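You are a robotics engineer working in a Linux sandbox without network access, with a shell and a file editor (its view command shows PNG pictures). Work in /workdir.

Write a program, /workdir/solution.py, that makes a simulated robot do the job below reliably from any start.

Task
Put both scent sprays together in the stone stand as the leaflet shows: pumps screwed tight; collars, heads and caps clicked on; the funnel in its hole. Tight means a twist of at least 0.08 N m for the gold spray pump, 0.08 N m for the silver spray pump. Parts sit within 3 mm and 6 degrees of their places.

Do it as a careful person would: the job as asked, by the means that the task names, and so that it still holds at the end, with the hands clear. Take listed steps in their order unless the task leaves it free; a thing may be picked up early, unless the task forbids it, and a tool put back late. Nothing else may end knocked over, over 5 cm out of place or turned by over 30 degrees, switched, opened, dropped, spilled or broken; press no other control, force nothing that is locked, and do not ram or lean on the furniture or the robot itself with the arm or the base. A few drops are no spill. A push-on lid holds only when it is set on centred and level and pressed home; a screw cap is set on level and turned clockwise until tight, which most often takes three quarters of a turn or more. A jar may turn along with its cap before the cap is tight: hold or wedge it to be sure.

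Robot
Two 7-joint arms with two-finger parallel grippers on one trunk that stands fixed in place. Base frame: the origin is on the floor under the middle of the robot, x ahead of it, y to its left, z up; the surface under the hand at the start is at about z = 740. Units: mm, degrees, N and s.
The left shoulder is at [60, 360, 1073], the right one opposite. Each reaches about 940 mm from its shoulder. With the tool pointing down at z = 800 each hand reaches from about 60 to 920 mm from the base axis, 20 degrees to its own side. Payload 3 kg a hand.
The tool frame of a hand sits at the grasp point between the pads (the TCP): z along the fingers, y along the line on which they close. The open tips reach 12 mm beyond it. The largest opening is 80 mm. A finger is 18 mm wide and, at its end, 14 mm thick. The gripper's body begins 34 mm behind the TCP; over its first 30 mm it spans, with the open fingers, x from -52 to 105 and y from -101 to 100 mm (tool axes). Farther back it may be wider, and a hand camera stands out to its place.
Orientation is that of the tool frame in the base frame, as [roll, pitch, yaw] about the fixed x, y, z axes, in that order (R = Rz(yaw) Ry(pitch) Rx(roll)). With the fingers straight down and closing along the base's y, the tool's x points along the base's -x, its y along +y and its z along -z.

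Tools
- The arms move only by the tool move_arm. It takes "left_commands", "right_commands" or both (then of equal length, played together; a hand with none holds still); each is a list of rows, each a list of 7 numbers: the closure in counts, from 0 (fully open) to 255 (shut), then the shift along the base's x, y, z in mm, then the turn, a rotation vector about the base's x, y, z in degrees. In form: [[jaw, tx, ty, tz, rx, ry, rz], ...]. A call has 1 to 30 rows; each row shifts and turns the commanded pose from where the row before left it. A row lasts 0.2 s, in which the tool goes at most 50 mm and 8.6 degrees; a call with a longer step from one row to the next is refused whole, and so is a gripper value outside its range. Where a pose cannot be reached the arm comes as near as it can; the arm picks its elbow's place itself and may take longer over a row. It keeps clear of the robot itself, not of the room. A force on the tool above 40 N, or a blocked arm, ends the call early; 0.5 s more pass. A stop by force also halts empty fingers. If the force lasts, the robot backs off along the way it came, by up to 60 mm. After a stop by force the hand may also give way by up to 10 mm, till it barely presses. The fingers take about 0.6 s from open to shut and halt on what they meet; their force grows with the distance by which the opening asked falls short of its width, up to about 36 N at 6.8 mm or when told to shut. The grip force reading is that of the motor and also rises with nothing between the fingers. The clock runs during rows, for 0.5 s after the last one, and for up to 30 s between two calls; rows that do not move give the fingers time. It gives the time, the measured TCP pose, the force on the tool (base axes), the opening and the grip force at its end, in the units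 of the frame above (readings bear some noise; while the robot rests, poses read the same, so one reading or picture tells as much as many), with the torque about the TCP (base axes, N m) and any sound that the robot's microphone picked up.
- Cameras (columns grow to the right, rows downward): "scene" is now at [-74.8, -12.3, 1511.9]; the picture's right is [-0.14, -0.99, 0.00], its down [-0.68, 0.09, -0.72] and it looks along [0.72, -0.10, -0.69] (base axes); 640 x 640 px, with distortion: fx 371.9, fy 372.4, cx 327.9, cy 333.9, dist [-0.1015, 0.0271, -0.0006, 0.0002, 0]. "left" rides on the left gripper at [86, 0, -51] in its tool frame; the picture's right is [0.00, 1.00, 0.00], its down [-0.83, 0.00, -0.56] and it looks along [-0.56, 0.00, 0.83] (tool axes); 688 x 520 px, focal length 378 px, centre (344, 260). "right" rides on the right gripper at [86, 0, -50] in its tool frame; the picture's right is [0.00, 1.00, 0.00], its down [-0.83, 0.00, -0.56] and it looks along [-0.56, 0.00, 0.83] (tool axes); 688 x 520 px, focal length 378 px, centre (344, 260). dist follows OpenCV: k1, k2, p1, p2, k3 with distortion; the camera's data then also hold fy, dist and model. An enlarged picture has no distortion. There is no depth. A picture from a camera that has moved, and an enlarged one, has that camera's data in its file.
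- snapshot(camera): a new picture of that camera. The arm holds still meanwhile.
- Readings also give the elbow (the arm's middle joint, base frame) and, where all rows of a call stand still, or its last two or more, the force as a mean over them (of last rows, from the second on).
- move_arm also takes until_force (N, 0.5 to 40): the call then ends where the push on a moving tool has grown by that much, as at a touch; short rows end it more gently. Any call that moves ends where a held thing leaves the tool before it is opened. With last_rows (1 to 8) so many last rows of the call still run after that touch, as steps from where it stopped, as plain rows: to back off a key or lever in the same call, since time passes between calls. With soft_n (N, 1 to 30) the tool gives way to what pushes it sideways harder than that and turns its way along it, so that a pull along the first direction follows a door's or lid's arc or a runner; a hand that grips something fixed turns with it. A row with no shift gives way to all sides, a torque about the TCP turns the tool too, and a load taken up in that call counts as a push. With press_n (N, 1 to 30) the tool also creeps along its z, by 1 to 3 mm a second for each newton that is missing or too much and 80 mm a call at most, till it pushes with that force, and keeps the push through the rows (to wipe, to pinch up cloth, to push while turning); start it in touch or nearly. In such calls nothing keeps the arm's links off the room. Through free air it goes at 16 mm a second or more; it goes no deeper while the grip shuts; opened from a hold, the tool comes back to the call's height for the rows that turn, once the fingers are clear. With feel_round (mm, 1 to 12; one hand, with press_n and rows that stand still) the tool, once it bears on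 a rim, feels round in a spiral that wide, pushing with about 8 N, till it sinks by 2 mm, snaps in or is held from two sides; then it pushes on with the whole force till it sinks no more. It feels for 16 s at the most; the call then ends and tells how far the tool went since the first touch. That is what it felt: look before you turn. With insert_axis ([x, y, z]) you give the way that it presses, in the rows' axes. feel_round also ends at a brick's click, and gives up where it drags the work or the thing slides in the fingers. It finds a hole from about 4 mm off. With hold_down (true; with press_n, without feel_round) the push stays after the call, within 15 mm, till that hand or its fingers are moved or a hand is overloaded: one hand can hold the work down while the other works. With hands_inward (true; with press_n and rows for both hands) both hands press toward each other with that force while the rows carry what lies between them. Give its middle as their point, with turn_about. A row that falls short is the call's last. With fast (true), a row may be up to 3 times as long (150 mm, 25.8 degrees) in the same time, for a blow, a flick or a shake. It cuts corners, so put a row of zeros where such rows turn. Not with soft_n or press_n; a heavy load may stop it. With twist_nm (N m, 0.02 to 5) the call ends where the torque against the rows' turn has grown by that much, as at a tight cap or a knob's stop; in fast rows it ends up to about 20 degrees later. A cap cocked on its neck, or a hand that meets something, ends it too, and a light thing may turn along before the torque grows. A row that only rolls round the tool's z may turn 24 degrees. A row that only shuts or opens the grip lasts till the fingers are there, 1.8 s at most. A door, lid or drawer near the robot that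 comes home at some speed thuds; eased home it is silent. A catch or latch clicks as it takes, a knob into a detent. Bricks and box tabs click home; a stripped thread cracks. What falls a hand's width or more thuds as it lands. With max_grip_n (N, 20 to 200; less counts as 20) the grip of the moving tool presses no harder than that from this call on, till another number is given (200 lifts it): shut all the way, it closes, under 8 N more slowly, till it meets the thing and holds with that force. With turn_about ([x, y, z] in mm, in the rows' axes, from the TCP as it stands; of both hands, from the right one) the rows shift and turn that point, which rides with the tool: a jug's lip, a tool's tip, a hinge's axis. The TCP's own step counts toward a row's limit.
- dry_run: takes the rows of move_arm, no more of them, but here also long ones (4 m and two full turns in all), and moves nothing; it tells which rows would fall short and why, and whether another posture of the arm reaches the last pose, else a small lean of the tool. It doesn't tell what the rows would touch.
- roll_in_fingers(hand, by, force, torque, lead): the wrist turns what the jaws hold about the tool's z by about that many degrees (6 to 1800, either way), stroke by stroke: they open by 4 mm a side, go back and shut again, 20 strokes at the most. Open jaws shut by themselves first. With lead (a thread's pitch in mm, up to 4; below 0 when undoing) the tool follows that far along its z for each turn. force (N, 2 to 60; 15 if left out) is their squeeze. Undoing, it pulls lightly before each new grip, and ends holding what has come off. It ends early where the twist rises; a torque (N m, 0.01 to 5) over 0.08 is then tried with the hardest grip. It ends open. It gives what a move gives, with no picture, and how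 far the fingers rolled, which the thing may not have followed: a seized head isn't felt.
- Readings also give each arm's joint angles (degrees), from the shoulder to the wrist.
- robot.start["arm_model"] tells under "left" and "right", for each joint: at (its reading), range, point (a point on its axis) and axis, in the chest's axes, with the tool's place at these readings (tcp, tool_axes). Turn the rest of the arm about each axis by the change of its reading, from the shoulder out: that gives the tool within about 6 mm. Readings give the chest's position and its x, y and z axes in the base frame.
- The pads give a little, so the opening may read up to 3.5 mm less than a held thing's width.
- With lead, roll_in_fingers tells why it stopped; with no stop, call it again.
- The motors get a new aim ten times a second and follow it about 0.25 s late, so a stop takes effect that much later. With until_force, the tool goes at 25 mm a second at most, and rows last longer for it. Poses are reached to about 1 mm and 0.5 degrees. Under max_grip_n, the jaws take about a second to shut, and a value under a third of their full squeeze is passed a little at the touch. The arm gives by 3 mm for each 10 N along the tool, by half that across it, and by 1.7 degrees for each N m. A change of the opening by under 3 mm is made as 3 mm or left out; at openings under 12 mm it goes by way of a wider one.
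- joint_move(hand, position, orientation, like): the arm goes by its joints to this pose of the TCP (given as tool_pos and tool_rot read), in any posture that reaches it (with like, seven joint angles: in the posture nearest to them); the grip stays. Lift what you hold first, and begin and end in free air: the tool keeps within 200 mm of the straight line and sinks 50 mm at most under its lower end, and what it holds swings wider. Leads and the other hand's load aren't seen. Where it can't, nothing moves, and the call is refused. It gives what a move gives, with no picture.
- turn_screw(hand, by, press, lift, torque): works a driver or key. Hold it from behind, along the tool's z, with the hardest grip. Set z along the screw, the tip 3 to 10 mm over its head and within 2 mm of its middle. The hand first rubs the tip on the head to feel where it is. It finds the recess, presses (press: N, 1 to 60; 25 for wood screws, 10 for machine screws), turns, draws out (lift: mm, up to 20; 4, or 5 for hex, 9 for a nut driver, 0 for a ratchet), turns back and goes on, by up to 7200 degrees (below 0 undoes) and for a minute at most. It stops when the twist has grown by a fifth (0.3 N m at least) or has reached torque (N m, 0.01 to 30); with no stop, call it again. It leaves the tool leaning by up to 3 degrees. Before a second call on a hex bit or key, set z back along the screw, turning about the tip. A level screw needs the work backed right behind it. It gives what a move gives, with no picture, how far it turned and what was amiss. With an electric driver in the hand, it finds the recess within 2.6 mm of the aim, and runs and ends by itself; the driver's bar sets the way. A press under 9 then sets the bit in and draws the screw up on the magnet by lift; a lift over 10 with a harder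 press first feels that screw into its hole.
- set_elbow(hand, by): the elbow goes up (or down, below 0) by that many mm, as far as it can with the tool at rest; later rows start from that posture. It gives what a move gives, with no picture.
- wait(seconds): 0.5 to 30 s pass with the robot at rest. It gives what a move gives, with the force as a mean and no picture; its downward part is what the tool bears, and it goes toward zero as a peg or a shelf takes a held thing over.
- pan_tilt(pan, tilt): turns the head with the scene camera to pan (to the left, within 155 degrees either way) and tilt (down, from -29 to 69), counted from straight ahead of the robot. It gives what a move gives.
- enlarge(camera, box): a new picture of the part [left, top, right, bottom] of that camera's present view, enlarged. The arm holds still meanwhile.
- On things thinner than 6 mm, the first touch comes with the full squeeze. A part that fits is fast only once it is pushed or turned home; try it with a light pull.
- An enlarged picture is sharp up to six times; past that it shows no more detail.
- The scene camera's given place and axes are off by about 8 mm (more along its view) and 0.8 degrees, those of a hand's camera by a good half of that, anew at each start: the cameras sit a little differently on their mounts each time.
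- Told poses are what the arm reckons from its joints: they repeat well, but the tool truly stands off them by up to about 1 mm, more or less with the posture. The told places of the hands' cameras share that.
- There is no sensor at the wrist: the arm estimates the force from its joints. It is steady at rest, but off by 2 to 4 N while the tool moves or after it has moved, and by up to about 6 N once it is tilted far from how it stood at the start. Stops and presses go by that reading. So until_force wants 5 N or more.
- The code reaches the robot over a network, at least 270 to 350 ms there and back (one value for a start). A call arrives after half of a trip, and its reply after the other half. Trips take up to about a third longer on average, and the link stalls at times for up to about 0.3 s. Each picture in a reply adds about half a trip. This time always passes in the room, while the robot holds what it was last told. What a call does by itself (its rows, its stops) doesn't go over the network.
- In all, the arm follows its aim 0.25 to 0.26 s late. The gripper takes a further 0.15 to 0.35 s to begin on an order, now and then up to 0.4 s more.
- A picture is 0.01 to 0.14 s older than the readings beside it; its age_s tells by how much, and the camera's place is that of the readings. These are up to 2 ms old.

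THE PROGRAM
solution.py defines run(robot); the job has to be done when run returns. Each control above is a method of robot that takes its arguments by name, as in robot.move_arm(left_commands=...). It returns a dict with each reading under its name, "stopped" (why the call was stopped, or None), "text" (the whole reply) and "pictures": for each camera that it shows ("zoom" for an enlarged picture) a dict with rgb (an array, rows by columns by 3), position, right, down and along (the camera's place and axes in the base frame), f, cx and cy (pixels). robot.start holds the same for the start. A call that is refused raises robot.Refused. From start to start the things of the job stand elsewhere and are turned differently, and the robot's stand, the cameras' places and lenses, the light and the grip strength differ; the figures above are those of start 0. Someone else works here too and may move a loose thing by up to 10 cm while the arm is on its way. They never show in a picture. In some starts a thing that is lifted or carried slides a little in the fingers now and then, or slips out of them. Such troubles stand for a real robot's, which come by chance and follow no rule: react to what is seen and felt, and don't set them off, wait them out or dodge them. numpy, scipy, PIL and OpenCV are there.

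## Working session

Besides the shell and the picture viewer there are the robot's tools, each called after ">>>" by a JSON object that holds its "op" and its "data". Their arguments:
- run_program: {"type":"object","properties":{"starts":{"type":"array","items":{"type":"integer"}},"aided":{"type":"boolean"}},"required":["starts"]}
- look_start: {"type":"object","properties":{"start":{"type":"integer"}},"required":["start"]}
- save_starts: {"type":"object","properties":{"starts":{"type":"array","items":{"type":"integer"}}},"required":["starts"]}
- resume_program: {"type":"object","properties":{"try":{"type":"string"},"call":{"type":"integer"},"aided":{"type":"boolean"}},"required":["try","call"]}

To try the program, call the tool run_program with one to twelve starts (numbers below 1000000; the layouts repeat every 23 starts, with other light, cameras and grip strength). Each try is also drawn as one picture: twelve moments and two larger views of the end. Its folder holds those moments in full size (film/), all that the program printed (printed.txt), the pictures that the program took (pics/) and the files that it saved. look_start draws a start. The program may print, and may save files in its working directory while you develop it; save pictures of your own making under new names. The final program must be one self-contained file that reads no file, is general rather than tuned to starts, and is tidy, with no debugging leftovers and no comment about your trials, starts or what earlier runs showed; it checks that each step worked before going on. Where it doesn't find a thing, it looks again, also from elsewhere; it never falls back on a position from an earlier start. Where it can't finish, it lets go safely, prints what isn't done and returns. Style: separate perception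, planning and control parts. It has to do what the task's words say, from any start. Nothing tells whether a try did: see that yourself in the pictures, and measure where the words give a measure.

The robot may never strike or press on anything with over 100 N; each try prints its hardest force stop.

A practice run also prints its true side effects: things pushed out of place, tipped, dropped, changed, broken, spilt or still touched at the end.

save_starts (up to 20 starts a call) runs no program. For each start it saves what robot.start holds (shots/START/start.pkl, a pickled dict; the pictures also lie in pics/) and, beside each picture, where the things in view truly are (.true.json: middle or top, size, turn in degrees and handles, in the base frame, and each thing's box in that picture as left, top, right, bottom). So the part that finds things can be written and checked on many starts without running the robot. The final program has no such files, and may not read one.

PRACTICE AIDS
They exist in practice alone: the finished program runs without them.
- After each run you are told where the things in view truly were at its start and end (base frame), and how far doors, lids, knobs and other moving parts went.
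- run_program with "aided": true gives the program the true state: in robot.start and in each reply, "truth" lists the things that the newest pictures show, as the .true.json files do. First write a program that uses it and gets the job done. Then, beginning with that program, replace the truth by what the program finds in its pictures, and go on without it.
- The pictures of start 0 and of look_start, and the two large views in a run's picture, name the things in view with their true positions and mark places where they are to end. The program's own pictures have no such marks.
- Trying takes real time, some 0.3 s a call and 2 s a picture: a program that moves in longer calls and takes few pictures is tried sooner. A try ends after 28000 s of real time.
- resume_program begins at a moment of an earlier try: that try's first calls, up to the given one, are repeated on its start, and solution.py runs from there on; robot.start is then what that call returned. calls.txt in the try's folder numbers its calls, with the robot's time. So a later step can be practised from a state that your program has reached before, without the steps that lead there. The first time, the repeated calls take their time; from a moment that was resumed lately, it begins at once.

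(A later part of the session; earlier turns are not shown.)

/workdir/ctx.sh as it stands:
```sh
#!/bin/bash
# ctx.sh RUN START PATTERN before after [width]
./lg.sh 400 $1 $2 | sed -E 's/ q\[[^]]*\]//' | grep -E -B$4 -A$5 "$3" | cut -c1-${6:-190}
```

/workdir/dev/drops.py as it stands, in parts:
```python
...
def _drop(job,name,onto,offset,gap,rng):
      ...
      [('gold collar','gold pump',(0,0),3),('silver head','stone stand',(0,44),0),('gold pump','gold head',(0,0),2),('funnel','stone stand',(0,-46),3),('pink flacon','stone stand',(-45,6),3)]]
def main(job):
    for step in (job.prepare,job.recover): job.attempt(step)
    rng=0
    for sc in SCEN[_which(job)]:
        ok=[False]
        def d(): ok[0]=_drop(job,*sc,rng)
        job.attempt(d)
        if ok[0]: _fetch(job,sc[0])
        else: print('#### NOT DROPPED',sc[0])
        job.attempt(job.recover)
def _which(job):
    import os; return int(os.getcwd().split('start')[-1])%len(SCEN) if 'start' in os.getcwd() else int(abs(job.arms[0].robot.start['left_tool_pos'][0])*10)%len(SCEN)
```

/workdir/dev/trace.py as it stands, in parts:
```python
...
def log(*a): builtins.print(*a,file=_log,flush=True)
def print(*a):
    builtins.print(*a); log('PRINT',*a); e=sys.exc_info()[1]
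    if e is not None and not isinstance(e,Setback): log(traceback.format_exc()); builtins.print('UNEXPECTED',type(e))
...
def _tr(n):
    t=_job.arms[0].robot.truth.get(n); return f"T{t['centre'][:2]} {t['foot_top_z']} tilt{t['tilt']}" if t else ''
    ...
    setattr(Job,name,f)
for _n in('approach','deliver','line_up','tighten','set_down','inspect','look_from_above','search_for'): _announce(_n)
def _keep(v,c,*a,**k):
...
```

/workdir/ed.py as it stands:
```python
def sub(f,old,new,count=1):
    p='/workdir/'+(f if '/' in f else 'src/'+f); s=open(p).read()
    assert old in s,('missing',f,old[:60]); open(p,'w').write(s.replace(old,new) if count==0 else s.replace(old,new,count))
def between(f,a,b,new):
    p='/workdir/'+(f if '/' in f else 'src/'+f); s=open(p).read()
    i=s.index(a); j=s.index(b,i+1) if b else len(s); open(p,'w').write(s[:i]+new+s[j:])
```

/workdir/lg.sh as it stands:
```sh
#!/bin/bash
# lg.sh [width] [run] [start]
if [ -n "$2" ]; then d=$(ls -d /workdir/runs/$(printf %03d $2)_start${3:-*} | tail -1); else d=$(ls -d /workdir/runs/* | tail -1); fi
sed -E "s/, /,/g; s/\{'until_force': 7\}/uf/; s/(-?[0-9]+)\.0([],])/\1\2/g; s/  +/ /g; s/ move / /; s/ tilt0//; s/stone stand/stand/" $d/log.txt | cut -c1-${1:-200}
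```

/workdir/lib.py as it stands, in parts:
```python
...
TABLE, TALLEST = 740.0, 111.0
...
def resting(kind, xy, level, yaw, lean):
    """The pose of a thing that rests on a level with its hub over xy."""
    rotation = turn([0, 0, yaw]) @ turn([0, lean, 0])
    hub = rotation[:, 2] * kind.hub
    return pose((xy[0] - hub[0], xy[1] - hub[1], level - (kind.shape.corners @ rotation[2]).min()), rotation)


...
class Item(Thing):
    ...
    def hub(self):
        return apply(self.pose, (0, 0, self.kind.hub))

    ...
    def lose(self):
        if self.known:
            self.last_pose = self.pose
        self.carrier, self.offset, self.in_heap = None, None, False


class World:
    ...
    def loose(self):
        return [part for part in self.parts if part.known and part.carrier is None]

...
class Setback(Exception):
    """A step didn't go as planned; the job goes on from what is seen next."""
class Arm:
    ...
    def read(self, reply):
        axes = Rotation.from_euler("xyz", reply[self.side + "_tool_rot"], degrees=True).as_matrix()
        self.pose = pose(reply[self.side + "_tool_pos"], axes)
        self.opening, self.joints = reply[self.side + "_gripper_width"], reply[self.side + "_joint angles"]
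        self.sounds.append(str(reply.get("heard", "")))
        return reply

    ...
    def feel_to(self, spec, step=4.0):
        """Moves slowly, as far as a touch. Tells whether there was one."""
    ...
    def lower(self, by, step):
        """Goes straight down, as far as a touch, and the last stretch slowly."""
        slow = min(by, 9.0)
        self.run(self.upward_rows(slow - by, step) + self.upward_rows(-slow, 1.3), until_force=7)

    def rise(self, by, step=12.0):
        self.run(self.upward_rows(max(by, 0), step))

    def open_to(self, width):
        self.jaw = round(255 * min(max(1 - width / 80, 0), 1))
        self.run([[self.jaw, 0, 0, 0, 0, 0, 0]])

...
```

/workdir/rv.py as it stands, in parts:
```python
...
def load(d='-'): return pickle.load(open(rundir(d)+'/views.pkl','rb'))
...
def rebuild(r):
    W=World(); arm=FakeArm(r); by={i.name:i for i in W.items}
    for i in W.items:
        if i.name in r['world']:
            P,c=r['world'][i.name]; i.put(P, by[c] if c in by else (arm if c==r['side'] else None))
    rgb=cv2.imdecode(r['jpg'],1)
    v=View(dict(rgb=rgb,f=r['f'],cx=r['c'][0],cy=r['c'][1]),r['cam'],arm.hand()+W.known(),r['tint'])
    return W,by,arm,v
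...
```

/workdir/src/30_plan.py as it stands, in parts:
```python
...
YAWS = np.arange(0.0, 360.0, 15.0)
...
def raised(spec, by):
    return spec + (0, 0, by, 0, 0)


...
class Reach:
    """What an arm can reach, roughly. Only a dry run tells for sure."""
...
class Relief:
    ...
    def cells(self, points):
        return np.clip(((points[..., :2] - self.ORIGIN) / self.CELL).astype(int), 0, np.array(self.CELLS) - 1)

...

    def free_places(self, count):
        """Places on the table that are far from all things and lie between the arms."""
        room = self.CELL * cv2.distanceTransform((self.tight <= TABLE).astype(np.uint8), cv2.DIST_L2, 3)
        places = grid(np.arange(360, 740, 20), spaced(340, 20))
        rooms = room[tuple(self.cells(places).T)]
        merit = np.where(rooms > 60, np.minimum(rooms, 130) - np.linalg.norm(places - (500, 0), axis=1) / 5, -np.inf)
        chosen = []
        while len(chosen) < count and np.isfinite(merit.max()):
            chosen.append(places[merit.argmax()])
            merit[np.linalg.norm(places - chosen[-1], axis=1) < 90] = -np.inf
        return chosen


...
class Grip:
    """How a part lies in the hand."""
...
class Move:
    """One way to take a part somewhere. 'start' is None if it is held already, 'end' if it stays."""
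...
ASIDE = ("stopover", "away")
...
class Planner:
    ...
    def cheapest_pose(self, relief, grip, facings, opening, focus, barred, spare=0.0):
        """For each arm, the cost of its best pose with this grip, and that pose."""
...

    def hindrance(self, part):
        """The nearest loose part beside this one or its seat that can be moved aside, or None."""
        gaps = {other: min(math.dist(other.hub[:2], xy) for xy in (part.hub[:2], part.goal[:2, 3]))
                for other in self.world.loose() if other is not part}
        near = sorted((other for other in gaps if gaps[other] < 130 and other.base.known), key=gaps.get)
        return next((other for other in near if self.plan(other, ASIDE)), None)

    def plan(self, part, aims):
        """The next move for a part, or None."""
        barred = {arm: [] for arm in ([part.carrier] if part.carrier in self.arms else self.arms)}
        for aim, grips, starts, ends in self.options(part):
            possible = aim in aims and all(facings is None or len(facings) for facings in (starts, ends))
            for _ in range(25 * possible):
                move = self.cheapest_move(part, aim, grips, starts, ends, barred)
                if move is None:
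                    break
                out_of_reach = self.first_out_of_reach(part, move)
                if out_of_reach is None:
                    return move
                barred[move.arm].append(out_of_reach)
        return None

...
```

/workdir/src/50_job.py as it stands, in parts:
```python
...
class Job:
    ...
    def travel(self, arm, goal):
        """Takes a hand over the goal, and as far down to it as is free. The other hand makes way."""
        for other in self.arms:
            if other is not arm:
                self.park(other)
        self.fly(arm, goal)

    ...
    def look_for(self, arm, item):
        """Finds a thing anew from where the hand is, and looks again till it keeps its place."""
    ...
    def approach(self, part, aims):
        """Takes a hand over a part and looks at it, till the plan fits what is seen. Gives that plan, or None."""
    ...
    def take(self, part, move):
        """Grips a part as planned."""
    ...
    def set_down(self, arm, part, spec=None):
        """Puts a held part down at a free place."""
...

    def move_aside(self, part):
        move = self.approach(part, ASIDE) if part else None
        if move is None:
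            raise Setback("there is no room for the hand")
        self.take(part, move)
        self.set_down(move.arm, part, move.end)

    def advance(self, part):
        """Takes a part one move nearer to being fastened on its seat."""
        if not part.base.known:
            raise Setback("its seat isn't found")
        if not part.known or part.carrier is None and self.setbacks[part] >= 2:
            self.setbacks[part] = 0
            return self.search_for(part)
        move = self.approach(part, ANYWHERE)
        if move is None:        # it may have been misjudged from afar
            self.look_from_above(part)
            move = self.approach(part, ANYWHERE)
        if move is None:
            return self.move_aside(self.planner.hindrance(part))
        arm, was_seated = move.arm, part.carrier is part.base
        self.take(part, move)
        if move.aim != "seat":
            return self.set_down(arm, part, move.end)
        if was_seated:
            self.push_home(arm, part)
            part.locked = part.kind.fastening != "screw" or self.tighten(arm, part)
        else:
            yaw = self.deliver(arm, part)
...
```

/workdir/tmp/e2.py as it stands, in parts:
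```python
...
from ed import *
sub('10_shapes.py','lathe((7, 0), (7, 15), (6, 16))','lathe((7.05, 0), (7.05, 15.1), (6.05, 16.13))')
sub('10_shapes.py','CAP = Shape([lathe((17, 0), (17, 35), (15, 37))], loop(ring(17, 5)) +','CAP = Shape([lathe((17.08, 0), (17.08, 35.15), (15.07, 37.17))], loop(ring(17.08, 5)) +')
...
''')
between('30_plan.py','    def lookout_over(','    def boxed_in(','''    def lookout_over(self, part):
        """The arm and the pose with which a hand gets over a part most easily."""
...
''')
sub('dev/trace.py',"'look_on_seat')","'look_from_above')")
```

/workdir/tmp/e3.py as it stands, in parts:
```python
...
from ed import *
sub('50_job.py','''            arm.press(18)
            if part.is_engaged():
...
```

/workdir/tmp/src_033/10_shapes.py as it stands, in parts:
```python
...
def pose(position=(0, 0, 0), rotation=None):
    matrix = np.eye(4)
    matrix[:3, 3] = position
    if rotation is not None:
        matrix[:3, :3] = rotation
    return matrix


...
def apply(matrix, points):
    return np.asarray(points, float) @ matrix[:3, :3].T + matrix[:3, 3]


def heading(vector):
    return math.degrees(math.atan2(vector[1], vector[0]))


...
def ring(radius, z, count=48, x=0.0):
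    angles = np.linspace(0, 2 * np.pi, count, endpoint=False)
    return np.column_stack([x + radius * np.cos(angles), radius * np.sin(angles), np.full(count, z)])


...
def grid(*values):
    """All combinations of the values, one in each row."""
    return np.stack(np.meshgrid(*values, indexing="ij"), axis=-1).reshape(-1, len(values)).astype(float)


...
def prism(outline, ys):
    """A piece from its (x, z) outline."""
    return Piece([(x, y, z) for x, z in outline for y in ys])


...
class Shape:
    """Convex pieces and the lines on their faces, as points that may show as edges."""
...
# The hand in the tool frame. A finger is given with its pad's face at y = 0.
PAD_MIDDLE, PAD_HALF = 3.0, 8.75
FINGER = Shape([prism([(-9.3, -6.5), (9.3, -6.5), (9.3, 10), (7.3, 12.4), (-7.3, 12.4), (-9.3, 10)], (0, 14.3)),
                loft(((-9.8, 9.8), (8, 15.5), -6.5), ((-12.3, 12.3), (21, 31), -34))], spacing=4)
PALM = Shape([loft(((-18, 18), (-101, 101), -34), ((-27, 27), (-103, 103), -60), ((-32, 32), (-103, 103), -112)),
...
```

>>> {"op": "run_program", "data": {"starts": [7,8,9], "aided": true}}

```text
start 7: the program ran to its end; ended at 488 s after 335 calls; force stops 0; side effects: none; picture: runs/036_start7/film.png
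truly, at the start (base frame, mm): stone stand middle [508.0, 64.0, 753.0], turned 171.0 degrees; pink flacon middle [627.0, 188.0, 777.0], turned -7.0 degrees; blue flacon middle [769.0, 370.0, 777.0], turned 16.0 degrees; little funnel middle [785.0, -275.0, 800.0], turned -90.0 degrees; gold spray pump middle [673.0, 44.0, 751.0], turned 113.0 degrees; gold collar middle [711.0, 134.0, 747.0], turned 90.0 degrees; gold spray head middle [733.0, -21.0, 748.0], turned 132.0 degrees; red flacon cap middle [686.0, -157.0, 758.0], turned 78.0 degrees; silver spray pump middle [767.0, 53.0, 751.0], turned 62.0 degrees; silver collar middle [706.0, 340.0, 747.0], turned 144.0 degrees; silver spray head middle [590.0, -19.0, 748.0], turned -173.0 degrees; blue flacon cap middle [712.0, -71.0, 758.0], turned -123.0 degrees
truly, at the end (base frame, mm): stone stand middle [508.0, 64.0, 753.0], turned 171.0 degrees; pink flacon middle [627.0, 188.0, 777.0], turned -7.0 degrees; blue flacon middle [358.0, -42.0, 757.0], turned 120.0 degrees; little funnel middle [785.0, -275.0, 800.0], turned -90.0 degrees; gold spray pump middle [396.0, -261.0, 750.0], turned -15.0 degrees; gold collar middle [710.0, 134.0, 747.0], turned 90.0 degrees; gold spray head middle [733.0, -21.0, 748.0], turned 132.0 degrees; red flacon cap middle [381.0, 237.0, 757.0], turned -107.0 degrees; silver spray pump middle [454.0, -85.0, 750.0], turned 135.0 degrees; silver collar middle [621.0, 353.0, 747.0], turned 144.0 degrees; silver spray head middle [590.0, -19.0, 748.0], turned -173.0 degrees; blue flacon cap middle [715.0, -66.0, 758.0], turned -127.0 degrees
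silver pump: it slipped out of the fingers
#### FETCHED silver pump tries 3
#### FETCHED gold pump tries 1
#### FETCHED red cap tries 1
the silver collar isn't where it was
#### NOT DROPPED silver collar
#### FETCHED blue flacon tries 1

start 8: the program ran to its end; ended at 379 s after 265 calls; force stops 0; side effects: none; picture: runs/036_start8/film.png
truly, at the start (base frame, mm): stone stand middle [711.0, 71.0, 753.0], turned 171.0 degrees; pink flacon middle [596.0, 232.0, 777.0], turned 72.0 degrees; blue flacon middle [733.0, 296.0, 777.0], turned 102.0 degrees; little funnel middle [735.0, -225.0, 800.0], turned -90.0 degrees; gold spray pump middle [518.0, 71.0, 751.0], turned -146.0 degrees; gold collar middle [438.0, 232.0, 747.0], turned 109.0 degrees; gold spray head middle [518.0, 284.0, 748.0], turned 38.0 degrees; red flacon cap middle [626.0, -237.0, 758.0], turned 92.0 degrees; silver spray pump middle [567.0, -45.0, 751.0], turned -103.0 degrees; silver collar middle [790.0, 233.0, 747.0], turned -36.0 degrees; silver spray head middle [738.0, 164.0, 748.0], turned -110.0 degrees; blue flacon cap middle [780.0, -71.0, 758.0], turned -5.0 degrees
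truly, at the end (base frame, mm): stone stand middle [711.0, 71.0, 753.0], turned 171.0 degrees; pink flacon middle [357.0, -161.0, 757.0], turned -45.0 degrees; blue flacon middle [733.0, 296.0, 777.0], turned 102.0 degrees; little funnel middle [497.0, 131.0, 749.0], turned -111.0 degrees; gold spray pump middle [432.0, -4.0, 750.0], turned 143.0 degrees; gold collar middle [436.0, 234.0, 747.0], turned 120.0 degrees; red flacon cap middle [626.0, -237.0, 758.0], turned 92.0 degrees; silver collar middle [790.0, 233.0, 747.0], turned -36.0 degrees; silver spray head middle [360.0, 123.0, 747.0], turned -150.0 degrees; blue flacon cap middle [780.0, -71.0, 758.0], turned -5.0 degrees
it slipped out of the fingers
#### NOT DROPPED gold collar
#### FETCHED silver head tries 1
#### FETCHED gold pump tries 1
#### FETCHED funnel tries 1
#### FETCHED pink flacon tries 1

start 9: the program ran to its end; ended at 639 s after 403 calls; force stops 0; side effects: none; picture: runs/036_start9/film.png
truly, at the start (base frame, mm): stone stand middle [719.0, 164.0, 753.0], turned 25.0 degrees; pink flacon middle [714.0, 43.0, 777.0], turned -74.0 degrees; blue flacon middle [671.0, 349.0, 777.0], turned 81.0 degrees; little funnel middle [785.0, -275.0, 800.0], turned -90.0 degrees; gold spray pump middle [705.0, -147.0, 751.0], turned 111.0 degrees; gold collar middle [748.0, 339.0, 747.0], turned -106.0 degrees; gold spray head middle [600.0, -72.0, 748.0], turned 13.0 degrees; red flacon cap middle [702.0, -56.0, 758.0], turned 8.0 degrees; silver spray pump middle [767.0, -83.0, 751.0], turned -107.0 degrees; silver collar middle [537.0, 135.0, 747.0], turned -3.0 degrees; silver spray head middle [619.0, 1.0, 748.0], turned 12.0 degrees; blue flacon cap middle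 [546.0, -334.0, 758.0], turned 153.0 degrees; scent spray leaflet middle [968.0, 58.0, 873.0], turned -87.0 degrees
truly, at the end (base frame, mm): stone stand middle [719.0, 164.0, 753.0], turned 25.0 degrees; pink flacon middle [714.0, 43.0, 777.0], turned -74.0 degrees; blue flacon middle [671.0, 349.0, 777.0], turned 81.0 degrees; little funnel middle [744.0, -208.0, 749.0], turned 118.0 degrees; gold spray pump middle [499.0, -124.0, 750.0], turned 120.0 degrees; gold collar middle [748.0, 339.0, 747.0], turned -106.0 degrees; gold spray head middle [600.0, -72.0, 748.0], turned 13.0 degrees; red flacon cap middle [702.0, -57.0, 758.0], turned 8.0 degrees; silver spray pump middle [360.0, 3.0, 750.0], turned 180.0 degrees; silver collar middle [501.0, 59.0, 747.0], turned -65.0 degrees; silver spray head middle [619.0, 1.0, 748.0], turned 12.0 degrees; blue flacon cap middle [463.0, -38.0, 757.0], turned 150.0 degrees
#### NOT DROPPED gold pump
silver pump: the silver pump isn't where it was
silver pump: the silver pump isn't where it was
#### FETCHED silver pump tries 4
#### FETCHED silver collar tries 1
funnel: made room
funnel: there is no room for the hand
funnel: there is no room for the hand
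funnel: there is no room for the hand
funnel: there is no room for the hand
funnel: there is no room for the hand
#### FAILED funnel T[744.0, -208.0] [725.0, 774.0] tilt65
#### FETCHED blue cap tries 1
```

```bash
cd /workdir && ./ctx.sh 36 9 "DROPPED funnel" 0 300 200 | sed '/FAILED/q' | grep -vE "^ \[" | grep -E "any |plan funnel|PRINT|DROPPED|recog.*funnel|track funnel|dry" | head -14 | sed -E 's/ \([0-9.]+s\)//'; ./lg.sh 200 36 9 | grep -E "recog.*rack" | head -2; export OMP_NUM_THREADS=1; k=$(./ctx.sh 36 9 "DROPPED funnel" 0 300 200 | grep -m1 " any " | sed -E 's/ any v([0-9]+).*/\1/'); python3 rv.py 36:9 $((k-1)),$k 2 500; ls runs/033_start51/pics | grep png | tail -42 | head -16 | tr '\n' ' '
```

```text
#### DROPPED funnel onto rack T[744,-208] [725,774] tilt65 
 recog v79 ['funnel'] a454 -> 0.58 funnel [741.6,-226.6,742.4] lean 65.3 hd 81.2 T[744,-208] [725,774] tilt65 
plan funnel: NONE
 recog v81 ['funnel'] a161 -> 0.52 funnel [741,-224.7,742.6] lean 65.4 hd 80.5 T[744,-208] [725,774] tilt65 
 track funnel v82 s0.56 moved 0.25 [741.1,-224.7,742.7] lean 65.1 hd 80.8 T[744,-208] [725,774] tilt65 
plan funnel: NONE
PRINT funnel: made room
plan funnel: NONE
 recog v88 ['funnel'] a167 -> 0.53 funnel [741.2,-225,742.8] lean 66.1 hd 80.2 T[744,-208] [725,774] tilt65 
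 track funnel v89 s0.58 moved 0.7 [741.2,-224.9,742.9] lean 65.2 hd 80.7 T[744,-208] [725,774] tilt65 
plan funnel: NONE
PRINT funnel: there is no room for the hand
 any v91 funnel at [ 743. -196. 756.] -> 0.45 [741.5,-224.1,740.7] lean 64.7 hd 79.8 hub [ 746. -197. 754.] T[744,-208] [725,774] tilt65
plan funnel: NONE
 recog v6 ['rack','gold pump','gold collar'] a872 -> 0.74 gold collar [748.3,341.5,739.8] lean 0.0 hd 0.2 T[748,339] [740,755] (1.0s)
 recog v15 ['rack'] a12304 -> 0.72 rack [786.1,-220.1,740.2] lean 0.0 hd 89.9 
552_left.png 553_zoom.png 554_zoom.png 559_left.png 560_zoom.png 561_zoom.png 565_zoom.png 571_left.png 572_zoom.png 574_zoom.png 576_zoom.png 578_zoom.png 587_zoom.png 596_right.png 597_zoom.png 598_zoom.png 
```

View /workdir/tmp/m.png

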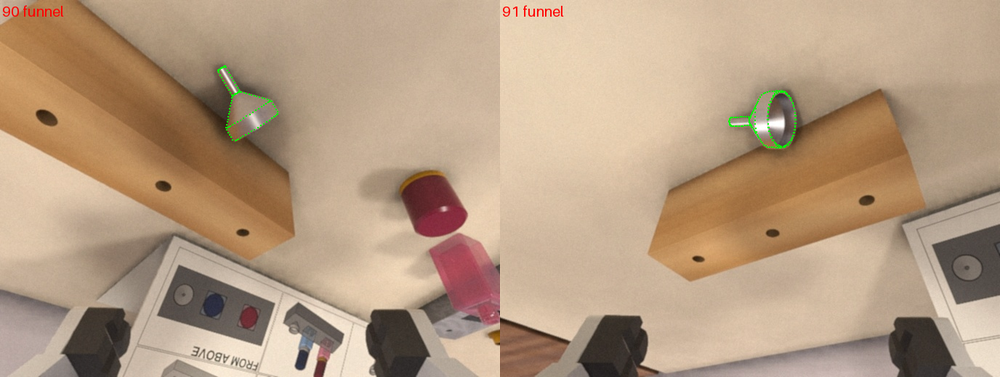

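```bash
cd /workdir && python3 - <<'E'
from ed import sub,between
sub('30_plan.py','''    def free_places(self, count):
        """Places on the table that are far from all things and lie between the arms."""
        room = self.CELL * cv2.distanceTransform((self.tight <= TABLE).astype(np.uint8), cv2.DIST_L2, 3)
        places = grid(np.arange(360, 740, 20), spaced(340, 20))
        rooms = room[tuple(self.cells(places).T)]
''','''    def room_at(self, points):
        """How far the points are from the nearest thing, seen from above."""
        room = self.CELL * cv2.distanceTransform((self.tight <= TABLE).astype(np.uint8), cv2.DIST_L2, 3)
        return room[tuple(self.cells(points).T)]

    def free_places(self, count):
        """Places on the table that are far from all things and lie between the arms."""
        places = grid(np.arange(360, 740, 20), spaced(340, 20))
        rooms = self.room_at(places)
''')
between('30_plan.py','    def hindrance(self, part):','    def plan(self, part, aims):','''    def hindrance(self, part):
        """The nearest loose part beside this one that can be moved aside, or None. A tall one hinders from afar."""
        gaps = {other: math.dist(other.hub[:2], part.hub[:2]) for other in self.world.loose() if other is not part}
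        near = [other for other in gaps if gaps[other] < (130 if other.top > part.hub[2] + 25 else 60)]
        return next((other for other in sorted(near, key=gaps.get) if other.base.known and self.plan(other, ASIDE)), None)

    def drag(self, part):
        """A move in which the shut fingertips, set on a low part, draw it into the open; or None."""
        relief, corners = self.relief(part), apply(part.pose, part.shape.corners)
        if part.carrier is not None or part.top - part.bottom > 45:
            return None
        facings = grid(*corners[corners[:, 2] > part.top - 0.8].mean(axis=0)[:, None], YAWS, [0], [0])
        shifts = ring(40, 0, 24)
        shift = shifts[(relief.room_at(part.hub + shifts) + relief.room_at(part.hub + shifts / 3)).argmax()]
        options = [(cost + abs(x) / 4, Move(arm, grip, spec, spec + (*shift, 0, 0), "away"))
                   for x in spaced(6, 3) for grip in [Grip(np.array([x, 0, FINGER_END]), 0, 0)]
                   for arm, (cost, spec) in self.cheapest_pose(relief, grip, facings, 0, 0, self.unbarred()).items()
                   if cost < np.inf]
        return min(options, key=lambda option: option[0])[1] if options else None

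''')
sub('30_plan.py','''self.cheapest_pose(relief, grip, facings, 0, 0, self.unbarred()).items()''','''self.cheapest_pose(relief, grip, facings, 0, 0, barred).items()''')
sub('30_plan.py','''        shifts = ring(40, 0, 24)
''','''        shifts, barred = ring(40, 0, 24), {arm: [] for arm in self.arms}
''')
sub('30_plan.py','''        near = [other for other in gaps if gaps[other] < (130 if other.top > part.hub[2] + 25 else 60)]
        return next((other for other in sorted(near, key=gaps.get) if other.base.known and self.plan(other, ASIDE)), None)
''','''        near = [other for other in gaps if gaps[other] < (130 if other.top > part.hub[2] + 25 else 60)]
        movable = (other for other in sorted(near, key=gaps.get) if other.base.known and self.plan(other, ASIDE))
        return next(movable, None)
''')
sub('10_shapes.py','PAD_MIDDLE, PAD_HALF = 3.0, 8.75','PAD_MIDDLE, PAD_HALF, FINGER_END = 3.0, 8.75, 12.4')
sub('10_shapes.py','''FINGER = Shape([prism([(-9.3, -6.5), (9.3, -6.5), (9.3, 10), (7.3, 12.4), (-7.3, 12.4), (-9.3, 10)], (0, 14.3)),
''','''FINGER = Shape([prism([(-9.3, -6.5), (9.3, -6.5), (9.3, 10), (7.3, FINGER_END), (-7.3, FINGER_END), (-9.3, 10)],
                      (0, 14.3)),
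''')
between('50_job.py','    def move_aside(self, part):','    def advance(self, part):','''    def move_aside(self, part):
        move = self.approach(part, ASIDE)
        if move is None:
            raise Setback("there is no room for the hand")
        self.take(part, move)
        self.set_down(move.arm, part, move.end)

    def make_room(self, part):
        """For a part that can't be gripped: moves its neighbour aside, or draws it out with the fingertips."""
        neighbour = self.planner.hindrance(part)
        if neighbour:
            return self.move_aside(neighbour)
        move = self.planner.drag(part)
        if move is None:
            raise Setback("there is no room for the hand")
        arm = move.arm
        self.aim = arm, move.start
        self.travel(arm, raised(move.start, 30))
        arm.open_to(0)
        arm.lower(arm.spec[2] - move.start[2] + 4, 4)
        part.lose()
        arm.move(arm.spec + move.end - move.start, step=5)
        arm.rise(30)

''')
sub('50_job.py','''            return self.move_aside(self.planner.hindrance(part))
''','''            return self.make_room(part)
''')
sub('dev/trace.py',"'search_for'","'search_for','make_room'")
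s=open('dev/drops.py').read()
s=s.replace("def main(job):",'''SCEN.append([('funnel','rack',(0,0),'wall'),('gold pump','stone stand',(0,0),'wall'),('red cap','rack',(0,0),'wall'),('silver head','rack',(0,0),'wall'),('silver pump','rack',(0,0),'wall')])
def _wall(job,name,onto):
    """sets a part down lying along a wall: the fingers hold it from above, opened little"""
    W=job.world; N={i.name:i for i in W.items}; part,wall=N[name],N[onto]; half=36 if onto!='rack' else 20
    side=min((1,-1),key=lambda s:apply(wall.pose,(0,s*50,0))[0]); out=wall.pose[:3,1]*side; hd=heading(wall.pose[:3,0])
    lean=67 if name=='funnel' else 90; r={'funnel':15,'pump':10.5,'cap':17,'head':7}[name.split()[-1]]
    at=apply(wall.pose,(0,side*(half+r+36),0)); _so=Planner.stopovers; job.planner.shunned={a:[] for a in job.arms}
    def along(s,p): return np.array([[*resting(p.kind,at[:2],TABLE,y,lean)[:3,3],y+f,lean*(1 if f==0 else -1),0] for y in (hd,hd+180) for f in (0,180)])
    Planner.stopovers=along
    try: move=job.approach(part,('stopover',))
    finally: Planner.stopovers=_so
    if move is None: return False
    arm=move.arm; job.take(part,move); job.set_down(arm,part,move.end); job.look_for(arm,part)
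    # push it against the wall with the shut fingers
    spec=np.array([*(part.hub[:2]+out[:2]*(r+16)),TABLE+15,heading(-out),22]); job.travel(arm,raised(spec,40)); arm.open_to(0); arm.move(raised(spec,25)); arm.feel_to(spec)
    gap=(part.hub-wall.pose[:3,3])@out-half-r; spec[:2]-=out[:2]*(gap+2); arm.move(spec,step=3); spec[:2]+=out[:2]*8; arm.move(spec); arm.rise(70); arm.open_to(80); part.lose()
    arm.robot.snapshot(camera=arm.side); log('#### DROPPED',name,'onto',onto,_tr(name)); return True
def main(job):''').replace("ok[0]=_drop(job,*sc,rng)","ok[0]=_wall(job,*sc[:2]) if sc[3]=='wall' else _drop(job,*sc,rng)").replace("SCEN[_which(job)]","SCEN[3]")
open('dev/drops.py','w').write(s)
E
python3 build.py trace.py drops.py && OMP_NUM_THREADS=1 python3 -c "import lib" && echo ok; awk 'length > 120 {print FILENAME": "FNR": "length}' src/*.py
export OMP_NUM_THREADS=1; python3 - <<'E'
from rv import *
import types
V=load('36:9'); W,by,arm,v=rebuild(V[89])
class A:
    def __init__(s,side): s.side=side; s.reach=Reach(side); s.spec=s.reach.rest
P=Planner(W,[A('left'),A('right')]); m=P.drag(by['funnel']); print(m.arm.side,m.grip,m.start,m.end, by['funnel'].top)
E
```

```text
ok
right Grip(origin=array([ 0. ,  0. , 12.4]), slant=0, width=0, cost=0.0, spin=0.0) [ 745.84 -198.43  783.23   15.      0.  ] [ 707.2  -188.08  783.23   15.      0.  ] 771.0615294851691
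```

>>> {"op": "run_program", "data": {"starts": [9,4], "aided": true}}

```text
start 9: the program ran to its end; ended at 96 s after 61 calls; force stops 0; side effects: none; picture: runs/037_start9/film.png
truly, at the start (base frame, mm): stone stand middle [719.0, 164.0, 753.0], turned 25.0 degrees; pink flacon middle [714.0, 43.0, 777.0], turned -74.0 degrees; blue flacon middle [671.0, 349.0, 777.0], turned 81.0 degrees; little funnel middle [785.0, -275.0, 800.0], turned -90.0 degrees; gold spray pump middle [705.0, -147.0, 751.0], turned 111.0 degrees; gold collar middle [748.0, 339.0, 747.0], turned -106.0 degrees; gold spray head middle [600.0, -72.0, 748.0], turned 13.0 degrees; red flacon cap middle [702.0, -56.0, 758.0], turned 8.0 degrees; silver spray pump middle [767.0, -83.0, 751.0], turned -107.0 degrees; silver collar middle [537.0, 135.0, 747.0], turned -3.0 degrees; silver spray head middle [619.0, 1.0, 748.0], turned 12.0 degrees; blue flacon cap middle [546.0, -334.0, 758.0], turned 153.0 degrees; scent spray leaflet middle [968.0, 58.0, 873.0], turned -87.0 degrees
truly, at the end (base frame, mm): stone stand middle [719.0, 164.0, 753.0], turned 25.0 degrees; pink flacon middle [714.0, 43.0, 777.0], turned -74.0 degrees; blue flacon middle [671.0, 349.0, 777.0], turned 81.0 degrees; little funnel middle [785.0, -275.0, 800.0], turned -90.0 degrees; gold spray pump middle [663.0, 233.0, 750.0], turned 116.0 degrees; gold collar middle [748.0, 339.0, 747.0], turned -106.0 degrees; gold spray head middle [600.0, -72.0, 748.0], turned 13.0 degrees; red flacon cap middle [702.0, -56.0, 758.0], turned 8.0 degrees; silver spray pump middle [767.0, -83.0, 751.0], turned -107.0 degrees; silver collar middle [537.0, 135.0, 747.0], turned -3.0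 degrees; silver spray head middle [619.0, 1.0, 748.0], turned 12.0 degrees; blue flacon cap middle [546.0, -334.0, 758.0], turned 153.0 degrees; scent spray leaflet middle [968.0, 58.0, 873.0], turned -87.0 degrees
#### NOT DROPPED funnel
the right hand didn't get there (out of reach)
#### NOT DROPPED gold pump
#### NOT DROPPED red cap
#### NOT DROPPED silver head
#### NOT DROPPED silver pump

start 4: the program ran to its end; ended at 192 s after 121 calls; force stops 0; side effects: none; picture: runs/037_start4/film.png
truly, at the start (base frame, mm): stone stand middle [455.0, 39.0, 753.0], turned 89.0 degrees; pink flacon middle [540.0, 366.0, 777.0], turned -123.0 degrees; blue flacon middle [695.0, 389.0, 777.0], turned 143.0 degrees; little funnel middle [735.0, -275.0, 800.0], turned -90.0 degrees; gold spray pump middle [668.0, 109.0, 751.0], turned -17.0 degrees; gold collar middle [654.0, 255.0, 747.0], turned 70.0 degrees; gold spray head middle [574.0, 116.0, 748.0], turned 54.0 degrees; red flacon cap middle [644.0, -254.0, 758.0], turned 130.0 degrees; silver spray pump middle [712.0, 18.0, 751.0], turned 168.0 degrees; silver collar middle [786.0, 27.0, 747.0], turned 172.0 degrees; silver spray head middle [618.0, -58.0, 748.0], turned 97.0 degrees; blue flacon cap middle [816.0, -204.0, 758.0], turned -38.0 degrees
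truly, at the end (base frame, mm): stone stand middle [455.0, 39.0, 753.0], turned 89.0 degrees; pink flacon middle [540.0, 366.0, 777.0], turned -123.0 degrees; blue flacon middle [695.0, 389.0, 777.0], turned 143.0 degrees; gold spray pump middle [524.0, -201.0, 750.0], turned 13.0 degrees; gold collar middle [654.0, 255.0, 747.0], turned 70.0 degrees; gold spray head middle [574.0, 116.0, 748.0], turned 54.0 degrees; silver spray pump middle [712.0, 18.0, 751.0], turned 168.0 degrees; silver collar middle [786.0, 27.0, 747.0], turned 172.0 degrees; silver spray head middle [618.0, -58.0, 748.0], turned 97.0 degrees; blue flacon cap middle [816.0, -204.0, 758.0], turned -38.0 degrees
#### NOT DROPPED funnel
gold pump: made room
#### FETCHED gold pump tries 2
#### NOT DROPPED red cap
#### NOT DROPPED silver head
#### NOT DROPPED silver pump
```

```bash
cd /workdir && ls && ls src dev tmp | head -100 && wc -l src/* && ./ctx.sh 37 4 make_room 0 15
```

```text
build.py
ctx.sh
dev
dv.py
ed.py
lg.sh
lib.py
mk.sh
mont.py
pics
runs
rv.py
shots
show.py
solution.py
src
st.sh
start0
tmp
dev:
drops.py
e1.py
e2.py
e3.py
e4.py
e5.py
e6.py
e7.py
e8.py
e9.py
post.py
strip.py
survey.py
torque.py
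trace.py
xlib.py

src:
00_head.py
10_shapes.py
15_things.py
20_fit.py
25_find.py
27_camera.py
30_plan.py
40_arm.py
50_job.py

tmp:
a.png
a.py
a.txt
b.png
b.py
b.txt
ba.py
ba_left.png
ba_right.png
c.png
c.py
cal.py
col.py
d1.py
d10.py
d11.py
d12.py
d13.py
d14.py
d15.py
d2.py
d3.py
d4.py
d5.py
d6.py
d7.py
d8.py
d9.py
dims.py
e1.py
e2.py
e3.py
e4.py
e5.py
e6.py
ep.pkl
fg.py
fg2.py
fg_L.py
final_candidate_1.py
heap.py
ins.py
leaf.pkl
lib_old.py
m.png
m1.png
m2.png
mount0.pkl
mount0f.pkl
mounts.pkl
pl.py
pl_a.txt
pl_b.txt
rec.py
rec2.py
rk.py
rk2.py
src_029
src_033
t1.py
verify.py
why.py
   24 src/00_head.py
  240 src/10_shapes.py
  163 src/15_things.py
  235 src/20_fit.py
  193 src/25_find.py
  165 src/27_camera.py
  431 src/30_plan.py
  125 src/40_arm.py
  404 src/50_job.py
 1980 total
== make_room gold pump
 [138] l 13x j0 [-0.8,-0.6,-8.5,0.2,0.2,89.6] -> [406.2,40.6,802.4] F[-2,0,0.3] w79.8 
 [139] l 1x j255 [0,0,0,0,0,0] -> [406.2,40.6,802.5] F[-2,0.1,0.3] w0.0 
 [143] l 14x j255 [0,0,-33.8,0,0,0] uf -> [406.3,40.6,772.6] F[-0.2,-0.8,2.7] w0.0 STOP UF 
 [147] l 9x j255 [-38.6,10.4,0,-0.3,0,0] -> [366.7,50.8,772.2] F[-0.4,-1.4,1] w0.0 
 [148] l 3x j255 [0,0,30,0,0,0] -> [366.8,51.1,802.4] F[0.2,-0.5,2.3] w0.0 
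PRINT gold pump: made room
 [150] l 1x j207 [0,0,0,0,0,0] -> [366.8,50.9,802.4] F[0.4,-0.9,2.1] w14.9 
 [152] l 6x j207 [0,0,77,0,0,0] -> [366.8,51,879.5] F[0.2,-1.8,0.8] w14.9 
 [156] l 13x j0 [13.2,469,170.5,0.2,0,10.2] -> [380.1,520.2,1048.7] F[-1.3,-0.5,1.4] w80.0 
 [159] r 12x j0 [21.3,460.3,-50.3,-5.6,13.7,59.9] -> [400.2,-58.6,1000.3] F[-2.6,1.9,-0.1] w80.0 
 recog v32 ['gold pump'] a349 -> 0.59 gold pump [371.1,-13.7,750.6] lean 90.3 hd 72.4 T[382,21] [737,763] tilt90 
== approach gold pump 
plan gold pump: right away slant 0.0 o[0. 0. 8.] c1.7 start [388.4 40.7 758.3 30. 0. ] end [ 520. -180. 758.5 60. 0. ] (1.2s)
 [166] r 6x j0 [-11.8,99.3,-194.5,10.3,-11.3,-20.3] -> [388.4,40.9,805.5] F[-1.1,1.2,-0.3] w80.0 
 recog v34 ['gold pump'] a344 -> 0.63 gold pump [370.6,-12.9,750.2] lean 90.2 hd 72.5 T[382,21] [737,763] tilt90 
```

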